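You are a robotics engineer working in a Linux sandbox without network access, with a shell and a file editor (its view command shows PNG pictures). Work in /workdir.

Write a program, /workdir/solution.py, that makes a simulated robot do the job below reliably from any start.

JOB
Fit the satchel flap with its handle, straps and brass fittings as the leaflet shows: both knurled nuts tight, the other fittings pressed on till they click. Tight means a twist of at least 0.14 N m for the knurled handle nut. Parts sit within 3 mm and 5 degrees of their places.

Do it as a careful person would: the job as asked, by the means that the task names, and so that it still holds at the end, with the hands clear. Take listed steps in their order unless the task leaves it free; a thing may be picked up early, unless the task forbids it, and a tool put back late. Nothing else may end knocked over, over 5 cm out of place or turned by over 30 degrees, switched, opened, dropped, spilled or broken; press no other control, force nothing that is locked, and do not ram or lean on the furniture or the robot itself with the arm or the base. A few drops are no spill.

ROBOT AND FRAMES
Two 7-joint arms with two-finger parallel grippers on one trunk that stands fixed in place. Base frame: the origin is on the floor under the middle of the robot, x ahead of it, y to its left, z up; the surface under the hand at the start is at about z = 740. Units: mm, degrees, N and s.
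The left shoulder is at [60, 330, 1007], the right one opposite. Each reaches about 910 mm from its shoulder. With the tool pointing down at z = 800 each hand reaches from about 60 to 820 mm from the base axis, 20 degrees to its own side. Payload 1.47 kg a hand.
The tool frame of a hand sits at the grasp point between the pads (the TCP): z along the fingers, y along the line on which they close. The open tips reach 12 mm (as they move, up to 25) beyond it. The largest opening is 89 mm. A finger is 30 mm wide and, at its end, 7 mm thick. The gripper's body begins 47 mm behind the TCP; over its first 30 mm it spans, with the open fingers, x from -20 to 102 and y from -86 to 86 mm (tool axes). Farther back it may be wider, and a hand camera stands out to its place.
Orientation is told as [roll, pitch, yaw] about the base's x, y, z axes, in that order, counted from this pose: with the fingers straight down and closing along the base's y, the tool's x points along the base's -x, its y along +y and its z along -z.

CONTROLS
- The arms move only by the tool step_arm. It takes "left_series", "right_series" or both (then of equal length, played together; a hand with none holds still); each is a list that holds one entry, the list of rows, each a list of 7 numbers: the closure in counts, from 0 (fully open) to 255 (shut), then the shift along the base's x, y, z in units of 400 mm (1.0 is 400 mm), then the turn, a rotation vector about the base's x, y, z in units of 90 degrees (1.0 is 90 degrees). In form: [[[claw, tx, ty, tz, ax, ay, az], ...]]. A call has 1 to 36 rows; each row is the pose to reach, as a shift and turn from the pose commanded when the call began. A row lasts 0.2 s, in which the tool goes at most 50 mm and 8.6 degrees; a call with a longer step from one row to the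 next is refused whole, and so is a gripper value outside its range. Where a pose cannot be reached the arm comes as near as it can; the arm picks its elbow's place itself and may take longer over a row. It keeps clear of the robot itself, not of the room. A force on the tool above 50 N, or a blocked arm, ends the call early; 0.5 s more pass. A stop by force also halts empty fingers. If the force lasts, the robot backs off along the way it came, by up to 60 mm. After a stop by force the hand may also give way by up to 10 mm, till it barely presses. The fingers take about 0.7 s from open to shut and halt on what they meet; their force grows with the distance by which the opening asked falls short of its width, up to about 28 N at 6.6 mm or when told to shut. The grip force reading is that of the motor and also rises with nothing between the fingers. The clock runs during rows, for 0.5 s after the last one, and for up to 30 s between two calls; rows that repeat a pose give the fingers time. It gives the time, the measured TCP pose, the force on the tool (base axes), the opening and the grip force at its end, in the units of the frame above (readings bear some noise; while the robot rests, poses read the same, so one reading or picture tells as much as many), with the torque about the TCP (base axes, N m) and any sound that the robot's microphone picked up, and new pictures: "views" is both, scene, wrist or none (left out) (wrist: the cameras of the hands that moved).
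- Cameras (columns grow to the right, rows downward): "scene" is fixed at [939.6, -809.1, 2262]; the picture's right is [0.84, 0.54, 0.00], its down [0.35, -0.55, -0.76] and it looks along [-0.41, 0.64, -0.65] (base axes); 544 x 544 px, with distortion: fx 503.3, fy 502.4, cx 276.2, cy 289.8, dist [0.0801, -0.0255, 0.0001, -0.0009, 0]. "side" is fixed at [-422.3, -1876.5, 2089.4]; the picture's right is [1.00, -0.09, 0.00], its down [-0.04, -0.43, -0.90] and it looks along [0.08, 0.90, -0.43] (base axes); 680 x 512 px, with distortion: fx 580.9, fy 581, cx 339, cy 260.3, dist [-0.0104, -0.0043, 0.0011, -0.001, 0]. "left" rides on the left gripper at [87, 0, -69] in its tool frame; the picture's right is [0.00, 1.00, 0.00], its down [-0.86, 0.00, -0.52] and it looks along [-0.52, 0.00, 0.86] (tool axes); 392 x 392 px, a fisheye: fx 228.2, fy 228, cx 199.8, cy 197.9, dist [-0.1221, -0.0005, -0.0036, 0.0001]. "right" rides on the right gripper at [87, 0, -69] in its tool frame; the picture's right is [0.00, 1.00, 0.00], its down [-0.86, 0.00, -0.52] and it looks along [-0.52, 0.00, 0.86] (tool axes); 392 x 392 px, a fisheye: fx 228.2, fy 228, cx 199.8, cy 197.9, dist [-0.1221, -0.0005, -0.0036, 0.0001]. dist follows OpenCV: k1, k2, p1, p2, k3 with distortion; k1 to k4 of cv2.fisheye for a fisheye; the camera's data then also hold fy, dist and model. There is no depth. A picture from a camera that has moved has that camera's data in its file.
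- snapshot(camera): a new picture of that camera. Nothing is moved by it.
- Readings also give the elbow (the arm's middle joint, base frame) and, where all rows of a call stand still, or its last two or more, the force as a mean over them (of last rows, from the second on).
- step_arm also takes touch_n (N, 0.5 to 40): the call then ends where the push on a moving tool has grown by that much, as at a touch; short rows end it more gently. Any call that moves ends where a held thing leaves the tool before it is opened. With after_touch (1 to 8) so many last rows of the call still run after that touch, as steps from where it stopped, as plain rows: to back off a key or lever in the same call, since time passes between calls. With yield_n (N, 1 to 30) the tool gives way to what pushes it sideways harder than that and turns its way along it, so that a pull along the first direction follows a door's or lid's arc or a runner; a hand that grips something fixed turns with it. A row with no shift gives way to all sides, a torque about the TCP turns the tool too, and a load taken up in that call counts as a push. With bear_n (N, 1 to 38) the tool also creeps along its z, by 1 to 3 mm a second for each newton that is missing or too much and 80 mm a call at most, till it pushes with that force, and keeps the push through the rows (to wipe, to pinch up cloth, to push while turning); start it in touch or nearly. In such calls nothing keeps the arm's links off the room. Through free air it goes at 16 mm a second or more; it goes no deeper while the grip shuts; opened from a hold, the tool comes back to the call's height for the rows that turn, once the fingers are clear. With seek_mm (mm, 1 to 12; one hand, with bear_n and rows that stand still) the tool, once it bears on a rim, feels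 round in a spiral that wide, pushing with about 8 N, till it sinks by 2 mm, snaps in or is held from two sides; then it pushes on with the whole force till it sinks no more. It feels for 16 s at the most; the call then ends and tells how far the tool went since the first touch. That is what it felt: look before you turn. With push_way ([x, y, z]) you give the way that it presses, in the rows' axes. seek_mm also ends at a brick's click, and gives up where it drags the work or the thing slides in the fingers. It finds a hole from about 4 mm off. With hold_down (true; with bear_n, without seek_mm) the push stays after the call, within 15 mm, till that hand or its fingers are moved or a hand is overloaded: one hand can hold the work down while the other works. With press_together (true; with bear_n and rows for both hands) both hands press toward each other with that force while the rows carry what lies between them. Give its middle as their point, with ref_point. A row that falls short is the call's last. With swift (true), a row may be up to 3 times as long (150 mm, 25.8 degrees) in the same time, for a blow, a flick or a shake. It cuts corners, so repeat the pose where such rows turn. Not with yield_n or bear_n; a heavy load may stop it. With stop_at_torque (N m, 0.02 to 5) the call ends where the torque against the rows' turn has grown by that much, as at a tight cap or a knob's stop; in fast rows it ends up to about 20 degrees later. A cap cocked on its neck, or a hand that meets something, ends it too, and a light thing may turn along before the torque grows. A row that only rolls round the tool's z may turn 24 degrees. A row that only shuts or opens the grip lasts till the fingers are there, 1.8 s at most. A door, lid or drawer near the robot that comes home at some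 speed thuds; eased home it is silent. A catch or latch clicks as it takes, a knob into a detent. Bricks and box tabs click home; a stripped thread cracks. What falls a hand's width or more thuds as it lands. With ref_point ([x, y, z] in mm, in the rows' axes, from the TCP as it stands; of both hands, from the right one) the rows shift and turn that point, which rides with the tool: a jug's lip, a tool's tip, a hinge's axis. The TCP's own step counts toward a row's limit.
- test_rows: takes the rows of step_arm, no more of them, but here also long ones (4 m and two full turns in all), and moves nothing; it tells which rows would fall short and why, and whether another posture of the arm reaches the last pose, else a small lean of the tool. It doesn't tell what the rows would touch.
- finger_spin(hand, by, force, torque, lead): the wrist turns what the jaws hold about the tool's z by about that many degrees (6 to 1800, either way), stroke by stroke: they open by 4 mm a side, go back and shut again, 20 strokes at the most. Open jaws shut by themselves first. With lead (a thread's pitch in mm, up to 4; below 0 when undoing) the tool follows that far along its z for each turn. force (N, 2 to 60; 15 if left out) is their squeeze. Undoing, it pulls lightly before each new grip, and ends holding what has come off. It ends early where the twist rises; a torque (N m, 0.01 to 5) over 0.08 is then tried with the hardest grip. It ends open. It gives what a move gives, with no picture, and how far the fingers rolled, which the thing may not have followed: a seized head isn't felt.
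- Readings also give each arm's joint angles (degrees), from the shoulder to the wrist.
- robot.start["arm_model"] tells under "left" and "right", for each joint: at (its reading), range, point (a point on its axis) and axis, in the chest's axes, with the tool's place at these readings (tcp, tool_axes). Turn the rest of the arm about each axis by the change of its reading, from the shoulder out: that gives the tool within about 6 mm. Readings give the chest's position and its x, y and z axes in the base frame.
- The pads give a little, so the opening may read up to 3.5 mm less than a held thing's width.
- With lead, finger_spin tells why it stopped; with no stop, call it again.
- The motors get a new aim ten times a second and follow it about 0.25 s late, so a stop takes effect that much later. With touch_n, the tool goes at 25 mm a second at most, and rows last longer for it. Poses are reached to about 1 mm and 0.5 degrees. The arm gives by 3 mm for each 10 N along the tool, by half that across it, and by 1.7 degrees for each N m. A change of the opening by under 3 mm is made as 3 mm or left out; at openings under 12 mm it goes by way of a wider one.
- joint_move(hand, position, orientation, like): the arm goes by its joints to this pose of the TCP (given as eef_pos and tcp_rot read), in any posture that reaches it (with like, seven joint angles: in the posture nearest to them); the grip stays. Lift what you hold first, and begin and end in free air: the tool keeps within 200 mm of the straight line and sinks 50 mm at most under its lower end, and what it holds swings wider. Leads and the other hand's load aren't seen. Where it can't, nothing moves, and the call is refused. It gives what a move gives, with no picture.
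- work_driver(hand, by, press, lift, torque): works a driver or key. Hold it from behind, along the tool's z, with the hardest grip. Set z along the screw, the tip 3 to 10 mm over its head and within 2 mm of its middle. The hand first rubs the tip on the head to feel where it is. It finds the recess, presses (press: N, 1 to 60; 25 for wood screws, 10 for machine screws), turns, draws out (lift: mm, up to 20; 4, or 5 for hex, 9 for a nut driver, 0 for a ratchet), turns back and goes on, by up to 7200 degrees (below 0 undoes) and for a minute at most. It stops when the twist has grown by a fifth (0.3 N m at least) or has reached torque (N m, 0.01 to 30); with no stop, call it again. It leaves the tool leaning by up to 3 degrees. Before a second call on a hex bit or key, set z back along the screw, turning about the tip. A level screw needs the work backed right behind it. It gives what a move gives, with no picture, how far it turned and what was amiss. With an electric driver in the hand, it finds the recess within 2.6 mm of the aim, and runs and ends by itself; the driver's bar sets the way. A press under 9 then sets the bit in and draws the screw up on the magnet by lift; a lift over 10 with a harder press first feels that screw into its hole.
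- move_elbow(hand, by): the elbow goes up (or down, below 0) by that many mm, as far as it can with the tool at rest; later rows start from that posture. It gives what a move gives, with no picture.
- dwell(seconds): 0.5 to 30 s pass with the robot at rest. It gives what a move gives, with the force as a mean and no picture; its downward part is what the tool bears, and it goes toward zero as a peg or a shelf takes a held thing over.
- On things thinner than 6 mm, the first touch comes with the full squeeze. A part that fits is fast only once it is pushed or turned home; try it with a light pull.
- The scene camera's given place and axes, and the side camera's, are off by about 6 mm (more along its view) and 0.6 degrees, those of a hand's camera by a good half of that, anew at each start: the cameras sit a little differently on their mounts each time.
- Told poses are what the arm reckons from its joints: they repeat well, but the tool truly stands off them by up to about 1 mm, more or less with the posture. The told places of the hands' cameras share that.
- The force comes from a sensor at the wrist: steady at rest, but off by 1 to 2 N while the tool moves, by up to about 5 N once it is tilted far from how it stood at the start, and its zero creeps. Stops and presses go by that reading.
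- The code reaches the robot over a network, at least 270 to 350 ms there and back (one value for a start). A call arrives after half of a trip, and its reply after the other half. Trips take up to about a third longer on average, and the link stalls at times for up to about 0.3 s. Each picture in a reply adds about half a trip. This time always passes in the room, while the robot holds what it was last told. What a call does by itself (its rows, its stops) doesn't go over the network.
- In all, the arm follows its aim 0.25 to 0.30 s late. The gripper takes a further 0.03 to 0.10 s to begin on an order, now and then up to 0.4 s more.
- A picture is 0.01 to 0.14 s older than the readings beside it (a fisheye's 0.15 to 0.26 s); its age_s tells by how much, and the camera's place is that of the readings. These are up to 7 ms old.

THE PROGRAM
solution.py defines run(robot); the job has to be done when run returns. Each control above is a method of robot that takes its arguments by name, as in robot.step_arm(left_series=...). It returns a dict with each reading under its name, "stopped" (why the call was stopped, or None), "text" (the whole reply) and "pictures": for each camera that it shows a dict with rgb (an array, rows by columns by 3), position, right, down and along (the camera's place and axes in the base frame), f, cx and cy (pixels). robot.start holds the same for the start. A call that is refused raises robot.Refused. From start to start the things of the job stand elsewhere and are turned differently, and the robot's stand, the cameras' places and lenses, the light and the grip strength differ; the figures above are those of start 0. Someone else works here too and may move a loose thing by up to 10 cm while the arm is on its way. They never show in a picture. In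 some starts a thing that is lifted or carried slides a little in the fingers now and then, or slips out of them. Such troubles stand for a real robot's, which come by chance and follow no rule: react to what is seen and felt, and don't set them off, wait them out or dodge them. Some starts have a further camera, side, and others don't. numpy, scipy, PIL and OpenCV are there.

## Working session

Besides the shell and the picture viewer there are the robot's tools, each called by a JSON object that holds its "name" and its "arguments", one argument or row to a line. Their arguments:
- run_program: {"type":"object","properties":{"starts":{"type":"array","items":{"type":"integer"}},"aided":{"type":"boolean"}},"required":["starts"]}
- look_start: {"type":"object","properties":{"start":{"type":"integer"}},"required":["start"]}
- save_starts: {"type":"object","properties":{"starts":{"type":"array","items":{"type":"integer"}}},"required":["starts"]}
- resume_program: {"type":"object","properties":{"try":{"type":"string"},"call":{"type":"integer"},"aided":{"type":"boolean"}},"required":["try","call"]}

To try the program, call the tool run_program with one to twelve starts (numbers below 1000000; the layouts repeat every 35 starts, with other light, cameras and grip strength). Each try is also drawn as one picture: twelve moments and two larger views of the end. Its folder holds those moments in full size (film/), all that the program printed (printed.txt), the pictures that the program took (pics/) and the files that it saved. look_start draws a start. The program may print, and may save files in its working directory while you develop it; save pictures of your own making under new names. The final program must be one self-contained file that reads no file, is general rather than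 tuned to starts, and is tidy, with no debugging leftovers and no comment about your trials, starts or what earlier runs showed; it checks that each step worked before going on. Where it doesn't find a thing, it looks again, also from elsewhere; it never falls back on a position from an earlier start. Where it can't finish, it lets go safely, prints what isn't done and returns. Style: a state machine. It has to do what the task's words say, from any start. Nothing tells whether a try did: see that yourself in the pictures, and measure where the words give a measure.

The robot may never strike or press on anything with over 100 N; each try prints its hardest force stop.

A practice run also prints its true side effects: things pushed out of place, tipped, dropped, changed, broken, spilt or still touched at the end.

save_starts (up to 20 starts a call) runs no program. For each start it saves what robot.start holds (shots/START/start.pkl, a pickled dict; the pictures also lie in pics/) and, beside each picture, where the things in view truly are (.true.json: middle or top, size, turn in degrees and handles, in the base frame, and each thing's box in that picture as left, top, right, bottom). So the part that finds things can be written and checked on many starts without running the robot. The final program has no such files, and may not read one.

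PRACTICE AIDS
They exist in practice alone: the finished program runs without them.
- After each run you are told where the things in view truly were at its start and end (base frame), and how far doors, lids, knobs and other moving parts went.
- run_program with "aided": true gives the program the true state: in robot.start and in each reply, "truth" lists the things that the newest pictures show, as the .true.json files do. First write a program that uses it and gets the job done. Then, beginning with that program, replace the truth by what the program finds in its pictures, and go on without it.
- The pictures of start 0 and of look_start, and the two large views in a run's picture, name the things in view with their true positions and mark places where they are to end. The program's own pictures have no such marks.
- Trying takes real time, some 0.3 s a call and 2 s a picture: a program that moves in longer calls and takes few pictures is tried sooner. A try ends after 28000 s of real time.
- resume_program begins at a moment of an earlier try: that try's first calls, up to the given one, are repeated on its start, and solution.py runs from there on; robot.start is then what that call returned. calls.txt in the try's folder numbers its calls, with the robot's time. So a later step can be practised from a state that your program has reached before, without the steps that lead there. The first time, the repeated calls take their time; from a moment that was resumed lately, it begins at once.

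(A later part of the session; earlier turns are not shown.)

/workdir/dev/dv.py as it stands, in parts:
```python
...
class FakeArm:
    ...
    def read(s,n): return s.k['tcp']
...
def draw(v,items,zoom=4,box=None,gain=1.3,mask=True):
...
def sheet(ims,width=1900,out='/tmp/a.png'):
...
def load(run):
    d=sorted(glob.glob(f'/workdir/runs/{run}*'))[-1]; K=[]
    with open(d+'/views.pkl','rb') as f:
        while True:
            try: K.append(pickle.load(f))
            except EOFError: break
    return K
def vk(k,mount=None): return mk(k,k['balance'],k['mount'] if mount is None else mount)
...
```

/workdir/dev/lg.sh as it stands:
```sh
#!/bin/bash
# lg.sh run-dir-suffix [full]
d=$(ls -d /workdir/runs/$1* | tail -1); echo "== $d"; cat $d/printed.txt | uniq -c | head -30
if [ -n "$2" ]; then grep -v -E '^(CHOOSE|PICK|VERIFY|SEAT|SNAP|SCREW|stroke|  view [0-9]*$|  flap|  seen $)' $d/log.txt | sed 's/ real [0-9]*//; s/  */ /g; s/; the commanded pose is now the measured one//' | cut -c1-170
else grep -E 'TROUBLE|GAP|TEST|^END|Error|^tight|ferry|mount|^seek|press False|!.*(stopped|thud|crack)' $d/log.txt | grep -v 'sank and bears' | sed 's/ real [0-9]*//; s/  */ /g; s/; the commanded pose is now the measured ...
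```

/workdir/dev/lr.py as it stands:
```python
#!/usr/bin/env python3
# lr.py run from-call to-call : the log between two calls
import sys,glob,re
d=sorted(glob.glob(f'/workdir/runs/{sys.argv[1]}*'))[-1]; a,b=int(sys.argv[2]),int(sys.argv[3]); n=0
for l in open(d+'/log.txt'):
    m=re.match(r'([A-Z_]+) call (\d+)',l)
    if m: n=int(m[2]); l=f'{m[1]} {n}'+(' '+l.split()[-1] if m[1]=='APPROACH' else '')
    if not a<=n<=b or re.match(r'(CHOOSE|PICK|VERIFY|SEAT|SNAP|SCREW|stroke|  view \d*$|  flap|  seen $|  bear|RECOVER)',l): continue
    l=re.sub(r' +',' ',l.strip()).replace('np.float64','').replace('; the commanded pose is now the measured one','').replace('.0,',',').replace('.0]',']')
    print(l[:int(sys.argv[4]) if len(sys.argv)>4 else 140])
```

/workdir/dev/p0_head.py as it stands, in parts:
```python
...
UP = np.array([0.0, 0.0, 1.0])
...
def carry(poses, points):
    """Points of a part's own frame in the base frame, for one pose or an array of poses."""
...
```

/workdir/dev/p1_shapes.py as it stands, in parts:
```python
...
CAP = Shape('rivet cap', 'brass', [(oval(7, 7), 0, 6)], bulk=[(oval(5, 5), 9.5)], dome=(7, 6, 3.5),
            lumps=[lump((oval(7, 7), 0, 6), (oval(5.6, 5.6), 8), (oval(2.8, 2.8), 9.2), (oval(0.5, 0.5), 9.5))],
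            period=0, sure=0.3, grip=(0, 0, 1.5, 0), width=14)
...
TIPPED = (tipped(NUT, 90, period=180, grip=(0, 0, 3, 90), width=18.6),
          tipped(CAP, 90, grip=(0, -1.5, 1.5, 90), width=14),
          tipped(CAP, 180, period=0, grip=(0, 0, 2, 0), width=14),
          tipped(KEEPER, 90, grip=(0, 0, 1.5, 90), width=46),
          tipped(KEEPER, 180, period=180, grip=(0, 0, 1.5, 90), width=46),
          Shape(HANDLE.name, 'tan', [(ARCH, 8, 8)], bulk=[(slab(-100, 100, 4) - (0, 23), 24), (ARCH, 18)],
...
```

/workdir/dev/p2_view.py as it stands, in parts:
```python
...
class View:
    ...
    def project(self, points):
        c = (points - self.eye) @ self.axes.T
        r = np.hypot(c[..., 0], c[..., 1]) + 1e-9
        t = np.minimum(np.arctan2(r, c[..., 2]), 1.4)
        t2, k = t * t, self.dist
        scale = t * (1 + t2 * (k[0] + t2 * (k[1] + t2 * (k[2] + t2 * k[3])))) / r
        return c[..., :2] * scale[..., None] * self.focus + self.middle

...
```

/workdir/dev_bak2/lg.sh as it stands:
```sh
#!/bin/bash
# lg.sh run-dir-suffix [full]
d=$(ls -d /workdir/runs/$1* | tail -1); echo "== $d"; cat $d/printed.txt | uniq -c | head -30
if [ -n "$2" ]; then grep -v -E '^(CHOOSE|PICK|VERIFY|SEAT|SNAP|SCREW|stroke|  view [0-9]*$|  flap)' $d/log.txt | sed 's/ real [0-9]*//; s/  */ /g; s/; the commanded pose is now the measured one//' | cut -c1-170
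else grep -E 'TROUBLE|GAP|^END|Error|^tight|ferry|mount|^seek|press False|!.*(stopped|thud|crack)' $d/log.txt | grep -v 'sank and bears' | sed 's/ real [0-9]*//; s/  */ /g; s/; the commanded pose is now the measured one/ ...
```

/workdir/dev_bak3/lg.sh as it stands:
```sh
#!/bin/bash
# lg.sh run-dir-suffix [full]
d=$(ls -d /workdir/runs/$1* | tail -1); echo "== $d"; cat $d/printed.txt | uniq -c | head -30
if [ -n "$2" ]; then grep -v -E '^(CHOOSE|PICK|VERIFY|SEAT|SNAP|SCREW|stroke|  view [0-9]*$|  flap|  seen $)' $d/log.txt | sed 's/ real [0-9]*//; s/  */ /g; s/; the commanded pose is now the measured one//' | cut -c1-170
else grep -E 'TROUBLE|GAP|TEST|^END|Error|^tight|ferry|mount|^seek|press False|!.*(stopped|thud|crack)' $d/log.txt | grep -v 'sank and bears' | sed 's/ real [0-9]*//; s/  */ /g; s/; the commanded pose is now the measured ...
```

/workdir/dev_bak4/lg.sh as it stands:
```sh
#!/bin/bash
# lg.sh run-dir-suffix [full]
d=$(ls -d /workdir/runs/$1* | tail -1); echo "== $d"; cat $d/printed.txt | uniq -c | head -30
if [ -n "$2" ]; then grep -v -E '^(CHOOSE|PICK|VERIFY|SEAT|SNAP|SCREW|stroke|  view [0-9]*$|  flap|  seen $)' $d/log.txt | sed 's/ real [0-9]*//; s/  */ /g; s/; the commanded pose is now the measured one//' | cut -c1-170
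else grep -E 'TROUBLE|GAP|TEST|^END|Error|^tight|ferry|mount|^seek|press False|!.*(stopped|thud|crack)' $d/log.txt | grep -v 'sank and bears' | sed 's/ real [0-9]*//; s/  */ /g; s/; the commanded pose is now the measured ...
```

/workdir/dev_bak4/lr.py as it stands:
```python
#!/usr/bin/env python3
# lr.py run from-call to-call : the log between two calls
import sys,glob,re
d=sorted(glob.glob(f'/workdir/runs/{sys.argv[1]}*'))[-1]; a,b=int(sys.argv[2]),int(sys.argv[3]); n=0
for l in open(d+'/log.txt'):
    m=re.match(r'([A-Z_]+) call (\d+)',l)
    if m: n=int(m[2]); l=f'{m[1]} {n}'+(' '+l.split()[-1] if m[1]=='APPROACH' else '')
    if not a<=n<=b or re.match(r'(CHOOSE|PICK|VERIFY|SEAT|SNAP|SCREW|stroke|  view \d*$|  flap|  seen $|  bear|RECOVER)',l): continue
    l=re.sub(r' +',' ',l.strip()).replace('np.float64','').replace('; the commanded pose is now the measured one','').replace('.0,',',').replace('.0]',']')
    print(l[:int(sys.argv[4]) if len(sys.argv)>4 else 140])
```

{"name": "run_program", "arguments": {
  "starts": [2,5,7,9,3,4],
  "aided": true
}}

```text
start 2: the program ran to its end; ended at 1420 s after 632 calls; force stops 0; side effects: none; picture: runs/035_start2/film.png
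truly, at the start (base frame, mm): satchel flap middle [572.0, 201.0, 753.0], turned -82.0 degrees; handle bar middle [553.0, 439.0, 756.0], turned 1.0 degrees; pointed strap middle [552.0, 499.0, 756.0], turned -89.0 degrees; pointed strap middle [551.0, 559.0, 756.0], turned -89.0 degrees; ring tab middle [570.0, -24.0, 758.0], turned -29.0 degrees; ring tab middle [540.0, -77.0, 758.0], turned -29.0 degrees; rolled handle middle [407.0, 181.0, 765.0], turned -83.0 degrees; knurled handle nut middle [621.0, -207.0, 748.0], turned 165.0 degrees; strap keeper middle [693.0, -40.0, 744.0], turned 132.0 degrees; knurled handle nut middle [659.0, -148.0, 748.0], turned 69.0 degrees; strap keeper middle [581.0, -155.0, 744.0], turned -93.0 degrees; rivet cap middle [343.0, 112.0, 745.0], turned 119.0 degrees; rivet cap middle [493.0, -214.0, 745.0], turned 56.0 degrees; rivet cap middle [344.0, -109.0, 745.0], turned 89.0 degrees; rivet cap middle [422.0, 370.0, 745.0], turned -83.0 degrees; oval turn lock middle [457.0, -129.0, 749.0], turned 174.0 degrees
truly, at the end (base frame, mm): satchel flap middle [564.0, 213.0, 753.0], turned -85.0 degrees; handle bar middle [634.0, 220.0, 747.0], turned -85.0 degrees; pointed strap middle [514.0, 122.0, 747.0], turned -84.0 degrees; pointed strap middle [498.0, 291.0, 747.0], turned -84.0 degrees; ring tab middle [644.0, 106.0, 753.0], turned -85.0 degrees; ring tab middle [623.0, 334.0, 753.0], turned 95.0 degrees; rolled handle middle [633.0, 220.0, 778.0], turned -85.0 degrees; knurled handle nut middle [626.0, 305.0, 765.0], turned -148.0 degrees; strap keeper middle [485.0, 291.0, 750.0], turned 95.0 degrees; knurled handle nut middle [642.0, 134.0, 765.0], turned 167.0 degrees; strap keeper middle [500.0, 122.0, 750.0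], turned -85.0 degrees; rivet cap middle [645.0, 102.0, 758.0], turned -14.0 degrees; rivet cap middle [524.0, 295.0, 754.0], turned 9.0 degrees; rivet cap middle [540.0, 125.0, 754.0], turned 79.0 degrees; rivet cap middle [577.0, 129.0, 754.0], turned 125.0 degrees; rivet cap middle [623.0, 337.0, 758.0], turned -77.0 degrees
align: the part slipped out of the fingers
pick: the fingers did not close on the knurled handle nut
align: the part slipped out of the fingers
align: the part slipped out of the fingers
seat: the strap keeper does not go on its posts

start 5: the program ran to its end; ended at 1509 s after 598 calls; force stops 0; side effects: none; picture: runs/035_start5/film.png
truly, at the start (base frame, mm): satchel flap middle [546.0, 278.0, 753.0], turned -88.0 degrees; handle bar middle [511.0, 534.0, 756.0], turned -11.0 degrees; pointed strap middle [524.0, 592.0, 756.0], turned -101.0 degrees; pointed strap middle [535.0, 651.0, 756.0], turned -101.0 degrees; ring tab middle [611.0, 69.0, 758.0], turned 12.0 degrees; ring tab middle [624.0, 10.0, 758.0], turned 12.0 degrees; rolled handle middle [377.0, 321.0, 765.0], turned 92.0 degrees; knurled handle nut middle [456.0, 14.0, 748.0], turned -108.0 degrees; strap keeper middle [456.0, -135.0, 744.0], turned -7.0 degrees; knurled handle nut middle [431.0, -40.0, 748.0], turned 134.0 degrees; strap keeper middle [515.0, -183.0, 744.0], turned 139.0 degrees; rivet cap middle [324.0, 307.0, 745.0], turned -30.0 degrees; rivet cap middle [390.0, 104.0, 745.0], turned 8.0 degrees; rivet cap middle [391.0, 164.0, 745.0], turned 38.0 degrees; rivet cap middle [511.0, 54.0, 745.0], turned 131.0 degrees; rivet cap middle [486.0, -39.0, 745.0], turned 60.0 degrees
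truly, at the end (base frame, mm): satchel flap middle [547.0, 276.0, 753.0], turned -89.0 degrees; handle bar middle [617.0, 277.0, 747.0], turned -89.0 degrees; pointed strap middle [490.0, 190.0, 747.0], turned -89.0 degrees; pointed strap middle [486.0, 360.0, 747.0], turned -89.0 degrees; ring tab middle [619.0, 163.0, 753.0], turned -89.0 degrees; ring tab middle [615.0, 392.0, 753.0], turned 91.0 degrees; rolled handle middle [617.0, 278.0, 778.0], turned 91.0 degrees; knurled handle nut middle [619.0, 191.0, 765.0], turned -15.0 degrees; strap keeper middle [456.0, -135.0, 744.0], turned -7.0 degrees; knurled handle nut middle [615.0, 363.0, 765.0], turned -147.0 degrees; strap keeper middle [515.0, -183.0, 744.0], turned 139.0 degrees; rivet cap middle [324.0, 307.0, 745.0], turned -30.0 degrees; rivet cap middle [615.0, 395.0, 758.0], turned 55.0 degrees; rivet cap middle [620.0, 159.0, 758.0], turned -111.0 degrees; rivet cap middle [554.0, 191.0, 754.0], turned 145.0 degrees; rivet cap middle [550.0, 361.0, 754.0], turned 113.0 degrees
align: the part slipped out of the fingers
choose: no rivet cap is to be seen
choose: no rivet cap is to be seen
choose: no rivet cap is to be seen
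choose: no rivet cap is to be seen
choose: no rivet cap is to be seen
choose: no rivet cap is to be seen
choose: no rivet cap is to be seen
choose: no rivet cap is to be seen
choose: no rivet cap is to be seen
choose: no rivet cap is to be seen
choose: no rivet cap is to be seen
choose: no rivet cap is to be seen
not done: rivet cap
not done: strap keeper
not done: strap keeper
not done: name card frame
not done: oval turn lock

start 7: the program ran to its end; ended at 1373 s after 589 calls; force stops 0; side effects: none; picture: runs/035_start7/film.png
truly, at the start (base frame, mm): satchel flap middle [590.0, 276.0, 753.0], turned 90.0 degrees; handle bar middle [547.0, 470.0, 756.0], turned 0.0 degrees; pointed strap middle [548.0, 530.0, 756.0], turned -90.0 degrees; pointed strap middle [547.0, 590.0, 756.0], turned -90.0 degrees; ring tab middle [828.0, 106.0, 758.0], turned 2.0 degrees; ring tab middle [831.0, 46.0, 758.0], turned 2.0 degrees; rolled handle middle [447.0, 262.0, 765.0], turned -88.0 degrees; knurled handle nut middle [725.0, 140.0, 748.0], turned 22.0 degrees; strap keeper middle [651.0, 41.0, 744.0], turned 170.0 degrees; knurled handle nut middle [681.0, -128.0, 748.0], turned 143.0 degrees; strap keeper middle [857.0, -36.0, 744.0], turned 44.0 degrees; rivet cap middle [435.0, 85.0, 745.0], turned -37.0 degrees; rivet cap middle [620.0, -240.0, 745.0], turned 69.0 degrees; rivet cap middle [397.0, 221.0, 745.0], turned 178.0 degrees; rivet cap middle [423.0, -122.0, 745.0], turned -12.0 degrees; oval turn lock middle [455.0, -52.0, 749.0], turned -96.0 degrees
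truly, at the end (base frame, mm): satchel flap middle [593.0, 283.0, 753.0], turned 89.0 degrees; handle bar middle [522.0, 284.0, 747.0], turned -91.0 degrees; pointed strap middle [653.0, 367.0, 747.0], turned 89.0 degrees; pointed strap middle [650.0, 198.0, 747.0], turned 90.0 degrees; ring tab middle [524.0, 398.0, 753.0], turned 89.0 degrees; ring tab middle [521.0, 170.0, 753.0], turned -91.0 degrees; rolled handle middle [523.0, 283.0, 778.0], turned -91.0 degrees; knurled handle nut middle [524.0, 370.0, 765.0], turned -55.0 degrees; strap keeper middle [666.0, 367.0, 750.0], turned -91.0 degrees; knurled handle nut middle [522.0, 198.0, 765.0], turned -35.0 degrees; strap keeper middle [664.0, 197.0, 750.0], turned 89.0 degrees; rivet cap middle [626.0, 367.0, 754.0], turned 23.0 degrees; rivet cap middle [587.0, 198.0, 754.0], turned 10.0 degrees; rivet cap middle [521.0, 166.0, 758.0], turned -23.0 degrees; rivet cap middle [624.0, 197.0, 754.0], turned 98.0 degrees; rivet cap middle [524.0, 402.0, 758.0], turned 13.0 degrees
align: the part slipped out of the fingers
align: the part slipped out of the fingers
approach: the knurled handle nut is not where it was

start 9: the program ran to its end; ended at 1197 s after 512 calls; force stops 1, the hardest at 50 N; side effects: none; picture: runs/035_start9/film.png
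truly, at the start (base frame, mm): satchel flap middle [414.0, 229.0, 753.0], turned -84.0 degrees; handle bar middle [480.0, 449.0, 756.0], turned 0.0 degrees; pointed strap middle [481.0, 509.0, 756.0], turned -90.0 degrees; pointed strap middle [481.0, 569.0, 756.0], turned -90.0 degrees; ring tab middle [399.0, -28.0, 758.0], turned 21.0 degrees; ring tab middle [421.0, -84.0, 758.0], turned 21.0 degrees; rolled handle middle [228.0, 272.0, 765.0], turned 74.0 degrees; knurled handle nut middle [263.0, 49.0, 748.0], turned 23.0 degrees; strap keeper middle [299.0, -109.0, 744.0], turned 169.0 degrees; knurled handle nut middle [436.0, 38.0, 748.0], turned 5.0 degrees; strap keeper middle [267.0, 101.0, 744.0], turned -90.0 degrees; rivet cap middle [481.0, -242.0, 745.0], turned -29.0 degrees; rivet cap middle [357.0, -143.0, 745.0], turned 56.0 degrees; rivet cap middle [230.0, -134.0, 745.0], turned -147.0 degrees; rivet cap middle [215.0, 42.0, 745.0], turned -91.0 degrees; rivet cap middle [400.0, -233.0, 745.0], turned 137.0 degrees
truly, at the end (base frame, mm): satchel flap middle [416.0, 234.0, 753.0], turned -85.0 degrees; handle bar middle [486.0, 239.0, 747.0], turned -85.0 degrees; pointed strap middle [364.0, 144.0, 747.0], turned -85.0 degrees; pointed strap middle [351.0, 314.0, 747.0], turned -85.0 degrees; ring tab middle [494.0, 126.0, 753.0], turned -85.0 degrees; ring tab middle [477.0, 354.0, 753.0], turned 94.0 degrees; rolled handle middle [485.0, 240.0, 778.0], turned -86.0 degrees; knurled handle nut middle [493.0, 154.0, 765.0], turned -2.0 degrees; strap keeper middle [338.0, 313.0, 750.0], turned 94.0 degrees; knurled handle nut middle [479.0, 326.0, 765.0], turned 7.0 degrees; strap keeper middle [351.0, 144.0, 750.0], turned -85.0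 degrees; rivet cap middle [377.0, 317.0, 754.0], turned 108.0 degrees; rivet cap middle [428.0, 150.0, 754.0], turned 88.0 degrees; rivet cap middle [477.0, 358.0, 758.0], turned -38.0 degrees; rivet cap middle [495.0, 122.0, 758.0], turned -21.0 degrees; rivet cap middle [391.0, 147.0, 754.0], turned 108.0 degrees
align: the part slipped out of the fingers
pick: the fingers did not close on the ring tab
align: the part slipped out of the fingers

start 3: the program ran to its end; ended at 1054 s after 427 calls; force stops 0; side effects: none; picture: runs/035_start3/film.png
truly, at the start (base frame, mm): satchel flap middle [662.0, 236.0, 753.0], turned -93.0 degrees; handle bar middle [622.0, 484.0, 756.0], turned 0.0 degrees; pointed strap middle [623.0, 544.0, 756.0], turned -90.0 degrees; pointed strap middle [623.0, 604.0, 756.0], turned -90.0 degrees; ring tab middle [669.0, -17.0, 758.0], turned 3.0 degrees; ring tab middle [672.0, -77.0, 758.0], turned 3.0 degrees; rolled handle middle [462.0, 349.0, 765.0], turned 63.0 degrees; knurled handle nut middle [698.0, 52.0, 748.0], turned 127.0 degrees; strap keeper middle [695.0, -142.0, 744.0], turned 132.0 degrees; knurled handle nut middle [485.0, -160.0, 748.0], turned -30.0 degrees; strap keeper middle [549.0, -143.0, 744.0], turned 63.0 degrees; rivet cap middle [639.0, -183.0, 745.0], turned -155.0 degrees; rivet cap middle [507.0, 145.0, 745.0], turned 8.0 degrees; rivet cap middle [533.0, -55.0, 745.0], turned 157.0 degrees; rivet cap middle [470.0, -86.0, 745.0], turned -42.0 degrees; rivet cap middle [407.0, -27.0, 745.0], turned 102.0 degrees
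truly, at the end (base frame, mm): satchel flap middle [663.0, 235.0, 753.0], turned -94.0 degrees; handle bar middle [733.0, 231.0, 747.0], turned -94.0 degrees; pointed strap middle [598.0, 154.0, 747.0], turned -94.0 degrees; pointed strap middle [610.0, 324.0, 747.0], turned -94.0 degrees; ring tab middle [725.0, 116.0, 753.0], turned -94.0 degrees; ring tab middle [740.0, 345.0, 753.0], turned 86.0 degrees; rolled handle middle [732.0, 231.0, 778.0], turned -94.0 degrees; knurled handle nut middle [738.0, 316.0, 765.0], turned -116.0 degrees; strap keeper middle [695.0, -142.0, 744.0], turned 132.0 degrees; knurled handle nut middle [727.0, 145.0, 765.0], turned 73.0 degrees; strap keeper middle [549.0, -143.0, 744.0], turned 63.0 degrees; rivet cap middle [639.0, -183.0, 745.0], turned -155.0 degrees; rivet cap middle [609.0, 56.0, 745.0], turned -134.0 degrees; rivet cap middle [470.0, -86.0, 745.0], turned -42.0 degrees; rivet cap middle [472.0, 63.0, 747.0], turned -19.0 degrees; oval turn lock middle [811.0, -72.0, 749.0], turned 61.0 degrees
align: the part slipped out of the fingers
pick: the fingers did not close on the rivet cap
set_down: the left arm cannot get there from its posture
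set_down: the left arm cannot get there from its posture
set_down: the left arm cannot get there from its posture
set_down: the left arm cannot get there from its posture
set_down: the left arm cannot get there from its posture
set_down: the left arm cannot get there from its posture
set_down: the left arm cannot get there from its posture
set_down: the left arm cannot get there from its posture
approach: the rivet cap is out of reach
approach: the rivet cap is out of reach
set_down: the left arm cannot get there from its posture
set_down: the left arm cannot get there from its posture
approach: the rivet cap is out of reach
not done: rivet cap
not done: rivet cap
not done: rivet cap
not done: rivet cap
not done: rivet cap
not done: strap keeper
not done: strap keeper
not done: name card frame
not done: oval turn lock

start 4: the program ran to its end; ended at 1219 s after 507 calls; force stops 0; side effects: none; picture: runs/035_start4/film.png
truly, at the start (base frame, mm): satchel flap middle [620.0, 268.0, 753.0], turned -91.0 degrees; handle bar middle [622.0, 531.0, 756.0], turned -6.0 degrees; pointed strap middle [629.0, 591.0, 756.0], turned -96.0 degrees; pointed strap middle [635.0, 650.0, 756.0], turned -96.0 degrees; ring tab middle [639.0, 43.0, 758.0], turned 11.0 degrees; ring tab middle [650.0, -15.0, 758.0], turned 11.0 degrees; rolled handle middle [439.0, 311.0, 765.0], turned 94.0 degrees; knurled handle nut middle [488.0, -199.0, 748.0], turned 150.0 degrees; strap keeper middle [540.0, -1.0, 744.0], turned 89.0 degrees; knurled handle nut middle [414.0, -72.0, 748.0], turned -35.0 degrees; strap keeper middle [663.0, -144.0, 744.0], turned 165.0 degrees; rivet cap middle [430.0, 63.0, 745.0], turned 84.0 degrees; rivet cap middle [480.0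, -39.0, 745.0], turned 94.0 degrees; rivet cap middle [522.0, 54.0, 745.0], turned 21.0 degrees; rivet cap middle [373.0, 380.0, 745.0], turned 98.0 degrees; rivet cap middle [381.0, 160.0, 745.0], turned 177.0 degrees
truly, at the end (base frame, mm): satchel flap middle [614.0, 284.0, 753.0], turned -92.0 degrees; handle bar middle [684.0, 280.0, 747.0], turned -92.0 degrees; pointed strap middle [552.0, 201.0, 747.0], turned -92.0 degrees; pointed strap middle [559.0, 370.0, 747.0], turned -92.0 degrees; ring tab middle [678.0, 166.0, 753.0], turned -93.0 degrees; ring tab middle [689.0, 395.0, 753.0], turned 88.0 degrees; rolled handle middle [683.0, 281.0, 778.0], turned 88.0 degrees; knurled handle nut middle [687.0, 367.0, 765.0], turned -83.0 degrees; strap keeper middle [538.0, 202.0, 749.0], turned 88.0 degrees; knurled handle nut middle [680.0, 195.0, 765.0], turned 68.0 degrees; strap keeper middle [545.0, 371.0, 750.0], turned -92.0 degrees; rivet cap middle [615.0, 198.0, 754.0], turned 96.0 degrees; rivet cap middle [578.0, 200.0, 754.0], turned 34.0 degrees; rivet cap middle [679.0, 163.0, 758.0], turned -106.0 degrees; rivet cap middle [688.0, 399.0, 758.0], turned -158.0 degrees; rivet cap middle [585.0, 370.0, 754.0], turned -61.0 degrees
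align: the part slipped out of the fingers
calibrate: the flap's stitches do not show
```

```bash
cd /workdir; for s in 5 3; do dev/lg.sh 035_start$s | tail -n +8 | head -40; done
```

```text
 mount [-3.52 1.03 -3.23 -0.28 0.35 0.01] [546.6 277.3 740. 272.1] 646
seek [-0.2 -0.5 0.3 0.8 0.1 -0.2] [-0.4 0. 0.5]
tight True [ 0.04 0.02 -0.04] 43
 ! 161 ['stopped in row 17 (left hand): the held thing left the tool']
 TROUBLE Trouble('the part slipped out of the fingers')
tight True [ 0.05 -0.02 -0.04] 44
 TROUBLE Trouble('no rivet cap is to be seen')
 mount [-4.11 1.45 -3.25 -0.21 0.46 0. ] [547.5 275.7 740. 271.4] 511
 TROUBLE Trouble('no rivet cap is to be seen')
 mount [-4.34 1.48 -3.21 -0.2 0.5 0.09] [547.4 275.6 740. 271.4] 511
 TROUBLE Trouble('no rivet cap is to be seen')
 mount [-3.85 1.37 -3.24 -0.24 0.39 0.03] [547.3 275.7 740. 271.3] 534
 TROUBLE Trouble('no rivet cap is to be seen')
 mount [-3.96 1.44 -3.28 -0.22 0.45 0.05] [547.3 275.5 740. 271.3] 521
 TROUBLE Trouble('no rivet cap is to be seen')
 mount [-4.09 1.07 -3.35 -0.3 0.45 -0.05] [547.4 275.6 740. 271.4] 527
 TROUBLE Trouble('no rivet cap is to be seen')
 mount [-4.01 1.91 -3.17 -0.1 0.41 0.1 ] [547.3 275.7 740. 271.3] 523
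 TROUBLE Trouble('no rivet cap is to be seen')
 mount [-4.32 1.13 -3.25 -0.28 0.51 -0.01] [547.2 275.6 740. 271.4] 530
 TROUBLE Trouble('no rivet cap is to be seen')
 mount [-4.05 1.33 -3.36 -0.29 0.46 -0.05] [547.1 275.8 740. 271.4] 530
 TROUBLE Trouble('no rivet cap is to be seen')
 mount [-4.16 1.4 -3.23 -0.23 0.48 -0.04] [547.6 275.6 740. 271.4] 528
 TROUBLE Trouble('no rivet cap is to be seen')
 mount [-3.9 1.31 -3.27 -0.25 0.42 0.01] [547.2 275.7 740. 271.4] 527
 TROUBLE Trouble('no rivet cap is to be seen')
 mount [-3.9 1.08 -3.27 -0.29 0.41 0.11] [547.6 275.5 740. 271.3] 515
 TROUBLE Trouble('no rivet cap is to be seen')
END 598 1508.9 1604 todo 5 cpu 159 MB 429
      5 not done: rivet cap
      2 not done: strap keeper
      1 not done: name card frame
      1 not done: oval turn lock
 mount [ 2.2 -2.16 -6.24 -0.31 0.33 -0.02] [661.5 235.1 740. 266.5] 655
 GAP 61 9 [52.0, -6.0, -55.0] [461.0, 349.0, 858.0]
 GAP 62 13 [52.0, -5.0, -55.0] [461.0, 349.0, 855.0]
tight True [-0.07 0.01 0.05] 14
 ! 162 ['stopped in row 16 (left hand): the held thing left the tool']
 TROUBLE Trouble('the part slipped out of the fingers')
 move 1 left 240.0 0.0 0.0 0.0 ferry0 tip0 [513. 262. 740. 100.] [ 678.3 223.1 747. -221.6] J [16. 39. -9.]
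 move 1 left 240.0 0.0 0.0 0.0 ferry0 tip0 [513. 262. 740. 100.] [511.6 262.4 740. 100. ] J [11. 7. -3.]
tight True [ 0.01 0.02 -0.09] 37
 TROUBLE Trouble('the fingers did not close on the rivet cap')
 move 5 left 240.0 58.0 0.0 0.0 ferry-32 tip180 [457. -18. 740. 60.] [478.9 -18.9 740. 0. ] J [13. 81. -5.]
 TEST left hand would fall short: row 10, 11, 12 (row 10: the arm is stretched; short by 4.0 mm and 11.0 degrees; another posture of the arm reaches the last pose)
 TROUBLE Trouble('the left arm cannot get there from its posture')
 TEST left hand would fall short: row 10, 11, 12 (row 10: joint 6 at its end (1 is at the shoulder); short by 3.0 mm and 11.0 degrees; another posture of the arm reaches 
 TROUBLE Trouble('the left arm cannot get there from its posture')
 TEST left hand would fall short: row 9, 10, 11, 12 (row 9: joint 6, 7 at its end (1 is at the shoulder); short by 3.0 mm and 9.0 degrees; another posture of the arm reac
 TROUBLE Trouble('the left arm cannot get there from its posture')
 TEST left hand would fall short: row 10, 11, 12 (row 10: the arm is stretched; short by 4.0 mm and 5.0 degrees; another posture of the arm reaches the last pose)
 TROUBLE Trouble('the left arm cannot get there from its posture')
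 TEST left hand would fall short: row 10, 11, 12 (row 10: joint 6 at its end (1 is at the shoulder); short by 9.0 mm and 9.0 degrees; another posture of the arm reaches t
 TROUBLE Trouble('the left arm cannot get there from its posture')
 TEST left hand would fall short: row 10, 11, 12 (row 10: joint 6 at its end (1 is at the shoulder); short by 14.0 mm and 11.0 degrees; another posture of the arm reaches
 TROUBLE Trouble('the left arm cannot get there from its posture')
 TEST left hand would fall short: row 11, 12 (row 11: joint 6 at its end (1 is at the shoulder); short by 16.0 mm and 8.0 degrees; another posture of the arm reaches the 
 TROUBLE Trouble('the left arm cannot get there from its posture')
 TEST left hand would fall short: row 10, 11, 12 (row 10: joint 6 at its end (1 is at the shoulder); short by 9.0 mm and 5.0 degrees; another posture of the arm reaches t
 TROUBLE Trouble('the left arm cannot get there from its posture')
 move 5 left 240.0 58.0 0.0 0.0 ferry-32 tip0 [471. -4. 740. 0.] [476.5 3.6 740. 0. ] J [36. 1. 3.]
 TROUBLE Trouble('the rivet cap is out of reach')
 TROUBLE Trouble('the rivet cap is out of reach')
 move 12 left 240.0 58.0 0.0 0.0 ferry-32 tip180 [471. 52. 740. 80.] [476.9 2.5 740. 0. ] J [10. 78. -2.]
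 TEST left hand would fall short: row 11, 12 (row 11: joint 6 at its end (1 is at the shoulder); short by 4.0 mm and 18.0 degrees; another posture of the arm reaches the 
 TROUBLE Trouble('the left arm cannot get there from its posture')
 TEST left hand would fall short: row 10, 11, 12 (row 10: the arm is stretched; short by 7.0 mm and 10.0 degrees; another posture of the arm reaches the last pose)
 TROUBLE Trouble('the left arm cannot get there from its posture')
 move 9 left 270.0 0.0 4.0 0.0 ferry0 tip0 [471. 66. 740. 20.] [495. 23.3 740. 0. ] J [29. 23. 7.]
```

```bash
cd /workdir; for s in 2 7 9 4; do dev/lg.sh 035_start$s | grep -v -E '^ +[0-9]+ ' | cut -c1-130; done
```

```text
== /workdir/runs/035_start2
 mount [-2.32 -0.16 -3.49 -0.2 0.32 -0.3 ] [571.9 200.8 740. 278.2] 731
 ! 37 ['stopped in row 13 (left hand): the held thing left the tool']
 TROUBLE Trouble('the part slipped out of the fingers')
 move 109 left 0.0 0.0 21.0 0.0 ferry0 tip0 [453. 27. 740. 340.] [638.7 65.4 747. -68.4] J [27. 41. -3.]
 move 12 right 15.0 0.0 0.0 0.0 ferry0 tip0 [ 537. -169. 740. 0.] [ 659.4 -147.6 740. 0. ] J [-2. 4. 18.]
 mount [ 4.36 0.48 -5.86 -0.15 0.32 -0.12] [572. 200.4 740. 278.2] 109
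 move 12 right 15.0 0.0 0.0 0.0 ferry0 tip0 [ 537. -169. 740. 0.] [ 658.5 -148.7 740. 0. ] J [ 7. 39. 13.]
tight True [ 0.05 0.05 -0.15] 33
 move 12 right 15.0 0.0 0.0 0.0 ferry0 tip0 [ 537. -169. 740. 0.] [ 620.6 -207.5 740. 0. ] J [ 2. 30. 12.]
 TROUBLE Trouble('the fingers did not close on the knurled handle nut')
 move 105 left 60.0 10.0 0.0 0.0 ferry10 tip0 [ 523. -169. 740. 220.] [ 530.9 -117.5 740. 0. ] J [ 57. 46. -15.]
 move 105 left 60.0 10.0 0.0 0.0 ferry10 tip0 [ 523. -169. 740. 220.] [ 523.5 -168.4 740. 220. ] J [31. 20. 17.]
 ! 244 ['stopped in row 11 (left hand): the held thing left the tool']
 TROUBLE Trouble('the part slipped out of the fingers')
 move 10 left 180.0 0.0 10.0 0.0 ferry0 tip0 [467. 377. 740. 180.] [ 578.1 279.7 747. -188.4] J [ 9. 21. -3.]
 move 10 left 180.0 0.0 10.0 0.0 ferry0 tip0 [467. 377. 740. 180.] [465.1 376.4 740. 180. ] J [ 1. 13. -9.]
tight True [-0.02 0.03 -0.09] 11
 ! 356 ['stopped in row 8 (left hand): the held thing left the tool']
 TROUBLE Trouble('the part slipped out of the fingers')
 move 5 left 0.0 0.0 23.0 0.0 ferry0 tip0 [411. 167. 740. 280.] [434.8 197.7 740. 8.3] J [16. 5. 1.]
 GAP 418 15 [8.0, -13.0, -1.0] [456.0, 311.0, 917.0]
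seek [-1.1 0.7 -0.1 -0.4 0.4 -0.2] [ 0.2 0. -1. ]
 move 42 right 0.0 20.0 0.0 0.0 ferry20 tip0 [649. 13. 740. 60.] [ 799.1 -194.3 740. 0. ] J [ 7. 48. 7.]
seek [-0.2 0.1 0.2 -0.1 0.3 0.1] [0.5 0.4 0.4]
 move 13 right 180.0 0.0 0.0 0.0 ferry0 tip0 [663. -1. 740. 200.] [691.3 -39.3 740. 132.7] J [20. 56. 9.]
seek [ 0.8 -0.3 3.7 -0.8 -0.4 0.2] [-1.2 1. 9.6]
 TROUBLE Trouble('the strap keeper does not go on its posts')
 move 5 left 180.0 0.0 3.0 0.0 ferry0 tip0 [677. 13. 740. 180.] [663.3 12.3 740. 120.2] J [22. 53. 11.]
 move 5 left 180.0 0.0 3.0 0.0 ferry0 tip0 [677. 13. 740. 180.] [676.6 12.9 740. 180.2] J [23. 21. 4.]
seek [-4.5 4.1 1.1 -2. 0.2 -0.4] [-4.4 -4.1 11.8]
END 632 1420.3 1557 todo 0 cpu 85 MB 406
== /workdir/runs/035_start7
 mount [ 1.53 -0.83 -6.53 -0.08 0.03 -0.18] [590.2 275.6 740. 90.5] 571
 ! 24 ['stopped in row 11 (left hand): the held thing left the tool']
 TROUBLE Trouble('the part slipped out of the fingers')
 move 4 left 0.0 0.0 64.0 0.0 ferry0 tip0 [722. 453. 740. 100.] [642.2 457.5 740. -6.2] J [ 3. 47. -20.]
 move 45 left 0.0 28.0 0.0 0.0 ferry28 tip0 [750. 201. 740. 300.] [829. 106.1 754. 2.9] J [ 36. 54. -25.]
 ! 76 ['stopped in row 7 (left hand): the held thing left the tool']
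 TROUBLE Trouble('the part slipped out of the fingers')
 move 8 left 0.0 0.0 -21.0 0.0 ferry0 tip0 [750. 257. 740. 60.] [728.3 237.8 740. 13.1] J [ 19. 43. -14.]
seek [ 0.3 0.6 -0.3 0. -0.2 -0.5] [ 2.9 -0.5 8.3]
 move 52 left 0.0 28.0 0.0 0.0 ferry28 tip0 [750. 229. 740. 280.] [831.2 46.2 754. 3.2] J [ 31. 58. -13.]
seek [-1.5 4.2 -0.2 -0.2 0.7 0.1] [-0.2 0.6 0.6]
tight True [ 0. 0.14 -0.08] 12
 move 12 right 15.0 0.0 0.0 0.0 ferry0 tip0 [624. -65. 740. 0.] [ 681.8 -128.5 740. 0. ] J [-2. 4. 18.]
 mount [ 0.24 0.1 -5.67 -0.15 -0.42 -0.58] [591.4 280.1 740. 89.8] 112
 move 12 right 15.0 0.0 0.0 0.0 ferry0 tip0 [624. -65. 740. 0.] [ 681.4 -129.5 740. 0. ] J [ 9. 45. 13.]
 TROUBLE Trouble('the knurled handle nut is not where it was')
tight True [ 0.07 0.02 -0.07] 31
seek [-2. -4.2 -0.9 -0. 0.7 -0. ] [-1.7 0. -1.1]
 move 12 right 15.0 0.0 0.0 0.0 ferry0 tip0 [ 582. -121. 740. 0.] [ 620.4 -240.5 740. 0. ] J [-2. 28. 13.]
seek [-0.2 0.6 2.2 -1. -0.2 -0.5] [ 1.2 -2.8 5.9]
 move 96 right 0.0 49.0 0.0 0.0 ferry49 tip0 [680. 19. 740. 100.] [858.9 -37.5 740. 44.5] J [-8. 66. 37.]
seek [-0.3 2.8 0.1 -0.1 0.2 0.1] [ 0.7 -0.4 1. ]
 move 12 right 0.0 0.0 0.0 0.0 ferry0 tip0 [638. -51. 740. 20.] [677.5 -53.4 740. 86.5] J [10. 53. 24.]
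seek [ 2.3 7. 1. 2.3 0.3 -0.5] [-5.3 2.6 6.9]
END 589 1373.1 1685 todo 0 cpu 86 MB 422
== /workdir/runs/035_start9
 mount [-0.66 0.85 9.25 -0.59 0.42 0.1 ] [414.1 227.7 740. 276.3] 492
 ! 39 ['stopped in row 7 (left hand): the held thing left the tool']
 TROUBLE Trouble('the part slipped out of the fingers')
 move 87 left 0.0 0.0 0.0 0.0 ferry0 tip0 [509. 15. 740. 300.] [450. -27. 754. 22.2] J [36. 19. 9.]
 TROUBLE Trouble('the fingers did not close on the ring tab')
 move 87 left 0.0 0.0 9.0 0.0 ferry0 tip0 [495. 29. 740. 280.] [450.3 -26.7 754. 22.2] J [34. 19. 10.]
 move 12 right 0.0 0.0 0.0 0.0 ferry0 tip0 [313. 15. 740. 20.] [228.5 271.5 740. 73.3] J [ 2. 4. 14.]
 mount [ 2.22 2.86 3.46 0.16 -0.01 0.39] [414.2 227.8 740. 276.2] 160
 move 12 right 0.0 0.0 0.0 0.0 ferry0 tip0 [313. 15. 740. 20.] [228.5 271.3 740. 73.6] J [53. 40. 29.]
tight True [-0.05 0.06 -0.04] 23
tight True [-0.03 0.12 -0.07] 4
seek [-0.4 0.4 -0.1 -1.3 0. -0.1] [-3.7 -0.7 8.9]
seek [ 0.8 1. -0.2 -0.2 -0.1 0.1] [0.9 0.2 0.6]
seek [ 1. -0. 0.1 0. 0.1 0.1] [ 0.7 0.9 -2. ]
seek [-0.6 0.4 -0.3 0.1 0.1 -0.1] [ 0.5 0.1 -1.6]
seek [-1. -0. 0.9 -0.1 -0. 0.1] [0.2 0.9 3. ]
seek [-7. 4.5 0.6 -0.6 0.2 -0.7] [-7.6 -4.1 14.2]
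seek [-0. -0.2 0.9 -0.1 -0. 0.5] [ 5. -1.2 5.1]
seek [-0.1 0.3 -0.1 0.1 -0.1 -0. ] [0.4 0.6 0.3]
 ! 488 ['stopped in row 10 (left hand): the held thing left the tool']
 TROUBLE Trouble('the part slipped out of the fingers')
seek [ 2.2 -1.2 1. 0.3 0.3 0.2] [6.1 2.5 4.9]
 ! 504 ['heard: snap', 'stopped in row 5 (left hand): the force on the tool passed its limit at 50 N (the readings are from after 
END 512 1197.3 1534 todo 0 cpu 76 MB 417
== /workdir/runs/035_start4
 mount [-3.5 0.14 -7.56 -0.41 -0.13 -0.13] [620.5 267.5 740. 269.2] 679
tight True [-0.06 -0.05 -0.06] 24
 ! 159 ['stopped in row 12 (left hand): the held thing left the tool']
 TROUBLE Trouble('the part slipped out of the fingers')
tight True [-0.04 -0.16 -0.09] 10
seek [ 0.8 1.6 0.2 0.6 0.1 -0. ] [-3.3 -2.1 4. ]
seek [-0.7 -0. 0.4 0.1 0.6 -0.1] [ 0.1 -0.6 0.6]
seek [-1.9 1. 0. -0.1 0.2 -0.1] [-0.3 -0.8 0.1]
seek [-0.8 -0.1 -0.3 -0.1 0.1 -0.2] [-0.2 -0.6 -0.9]
seek [-0.7 -0.2 -0.6 -0.1 0.3 0. ] [-0.2 -0.3 0.5]
seek [-5.6 5.8 0.9 -0.4 0.5 0.2] [-6.2 -6.8 11.9]
 move 12 right 180.0 0.0 0.0 0.0 ferry0 tip0 [ 586. -122. 740. 200.] [ 663.9 -145.5 740. 164. ] J [-2. 4. 18.]
 mount [ 2.45 1.46 -5.08 0.05 -0.12 -0.26] [620.9 276.7 740. 268.1] 43
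 TROUBLE Trouble("the flap's stitches do not show")
 move 17 right 180.0 0.0 3.0 0.0 ferry0 tip0 [ 586. -108. 740. 180.] [ 663.4 -145.1 740. 165.1] J [-1. 4. 18.]
 mount [ 2.21 1.19 -4.95 -0.01 -0.06 -0.28] [620.9 276.7 740. 268.1] 50
 move 17 right 180.0 0.0 3.0 0.0 ferry0 tip0 [ 586. -108. 740. 180.] [ 662.8 -144.8 740. 164.8] J [10. 41. 10.]
 move 17 right 180.0 0.0 3.0 0.0 ferry0 tip0 [ 586. -108. 740. 180.] [ 585.9 -110.7 740. 180.4] J [34. 20. 6.]
seek [-1.2 5.7 2.2 -0.1 0.3 0.7] [-7.5 -0.2 9. ]
 move 62 right 0.0 20.0 0.0 0.0 ferry20 tip0 [ 586. -108. 740. 80.] [742.5 -47.9 740. 60.5] J [ 2. 52. 24.]
seek [-0.9 -0. 0.9 -3.5 0.2 0.7] [ 3.1 -3. 8.7]
END 507 1219.2 1532 todo 0 cpu 76 MB 426
```

```bash
cd /workdir; grep -n 'did not close' runs/035_start3/log.txt; python3 dev/lr.py 035_start3 283 335 170 | head -70
```

```text
250:   TROUBLE Trouble('the fingers did not close on the rivet cap')
lower [-0.2 0.2 0.1 0.1 0. 0.1] [0.5 0.1 1. ]
view 43 true [1.8 1.4] z 745.0 745.1 yaw -94.0 -4.0 tilt 0
verify pointed strap [-0.2 0.5 0. -0. ] 0.61
APPROACH 289 cap
view 44 true [ 0.7 -0.2] z 740.0 740.0 yaw 8.0 0.0 tilt 0
move 24 left 240.0 15.0 0.0 0.0 [723. 112. 753. 386.] [506.3 145. 740. 0. ] J [-3. 18. 19.]
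grip 14.1 [ 0.1 -0.2 -0.6 0. 0.1 -0. ]
ALIGN 293
view 45 true [0.8 0.3] z 767.0 766.7 yaw 33.0 25.8 tilt 0
held rivet cap [-0.86 -0.27 0. -0. ] 0.46
lower [ 0.3 0.6 1.3 -0.1 -0.1 -0. ] [1.3 0.5 0.6]
! 299 ['heard: snap']
press True -0.1
view 46 true [ 1.1 -0.4] z 753.0 752.9 yaw 33.0 25.9 tilt 0
verify rivet cap [ 0.9 -0.2 0. 0. ] 0.54
APPROACH 304 cap
move 23 left 255.0 15.0 0.0 0.0 [740. 348. 753. 551.] [405.9 -26.6 740. 0. ] J [17. 14. 24.]
grip 0.0 [-0.2 -0.1 0.4 0. -0. -0. ]
TROUBLE Trouble('the fingers did not close on the rivet cap')
SEARCH 310
APPROACH 312 cap
move 23 left 255.0 15.0 0.0 0.0 [740. 348. 753. 551.] [479.5 -17.4 740. 0. ] J [22. -1. 24.]
INSPECT 312
view 49 true [ 0.5 -0.6] z 740.0 740.0 yaw 102.0 0.0 tilt 0
view 50 true [ 0.5 -0.6] z 740.0 740.0 yaw 102.0 0.0 tilt 0
view 51 true [ 0.5 -0.6] z 740.0 740.0 yaw 102.0 0.0 tilt 0
postures [(0, 939), (90, 953), (180, 1031)]
posture 180 [478.9 -18.9 740. 0. ]
APPROACH 318 cap
view 52 true [1.1 0.9] z 740.0 740.0 yaw 102.0 0.0 tilt 0
move 5 left 240.0 58.0 0.0 0.0 ferry-32 tip180 [457. -18. 740. 60.] [478.9 -18.9 740. 0. ] J [13. 81. -5.]
grip 14.1 [-0.2 0.3 0.1 -0.1 0.1 0.1]
SET_DOWN 323
TEST left hand would fall short: row 10, 11, 12 (row 10: the arm is stretched; short by 4.0 mm and 11.0 degrees; another posture of the arm reaches the last pose)
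TROUBLE Trouble('the left arm cannot get there from its posture')
SET_DOWN 326
TEST left hand would fall short: row 10, 11, 12 (row 10: joint 6 at its end (1 is at the shoulder); short by 3.0 mm and 11.0 degrees; another posture of the arm reaches t
TROUBLE Trouble('the left arm cannot get there from its posture')
SET_DOWN 329
TEST left hand would fall short: row 9, 10, 11, 12 (row 9: joint 6, 7 at its end (1 is at the shoulder); short by 3.0 mm and 9.0 degrees; another posture of the arm reach
TROUBLE Trouble('the left arm cannot get there from its posture')
SET_DOWN 332
TEST left hand would fall short: row 10, 11, 12 (row 10: the arm is stretched; short by 4.0 mm and 5.0 degrees; another posture of the arm reaches the last pose)
TROUBLE Trouble('the left arm cannot get there from its posture')
SET_DOWN 335
TEST left hand would fall short: row 10, 11, 12 (row 10: joint 6 at its end (1 is at the shoulder); short by 9.0 mm and 9.0 degrees; another posture of the arm reaches th
TROUBLE Trouble('the left arm cannot get there from its posture')
```

```bash
cd /workdir; cat dev/crop.py; cat > /tmp/p1.py <<'E'
exec(open('/workdir/dev/dv.py').read())
K=load('035_start3'); ims=[]
for i in (49,50,51):
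    k=K[i]; v=vk(k); p=np.array([479.2,-18.6,740,0.]); u=v.project(p[:3]+4*UP).astype(int); z=12; R=22
    box=(u[0]-R,u[1]-R,u[0]+R,u[1]+R)
    im=draw(v,[],z,box,1.2,False); ims.append(im.copy())
    for sh,c in ((CAP,(0,255,255)),(TIPPED[2],(255,0,255))):
        pts=(v.project(carry(p,sh.lumps[0]))+.5)*z-.5-np.array(box[:2])*z
        cv2.polylines(im,[cv2.convexHull(pts.round().astype(np.int32))],True,c,1)
    ims.append(im)
    y=v.colours['yellow'][box[1]:box[3],box[0]:box[2],0]
    ims.append(np.dstack([cv2.resize(np.uint8(y*255),None,fx=z,fy=z)]*3))
sheet(ims,1600)
E
python3 /tmp/p1.py
```

```text
exec(open('/workdir/dev/dv.py').read())
def crop(k,c,R,z,items=()):
    v=vk(k); uv=v.project(np.array(c,float)).astype(int)
    box=(max(uv[0]-R,0),max(uv[1]-R,0),max(uv[0]+R,1),max(uv[1]+R,1))
    return draw(v,items,zoom=z,box=box,mask=False)
```

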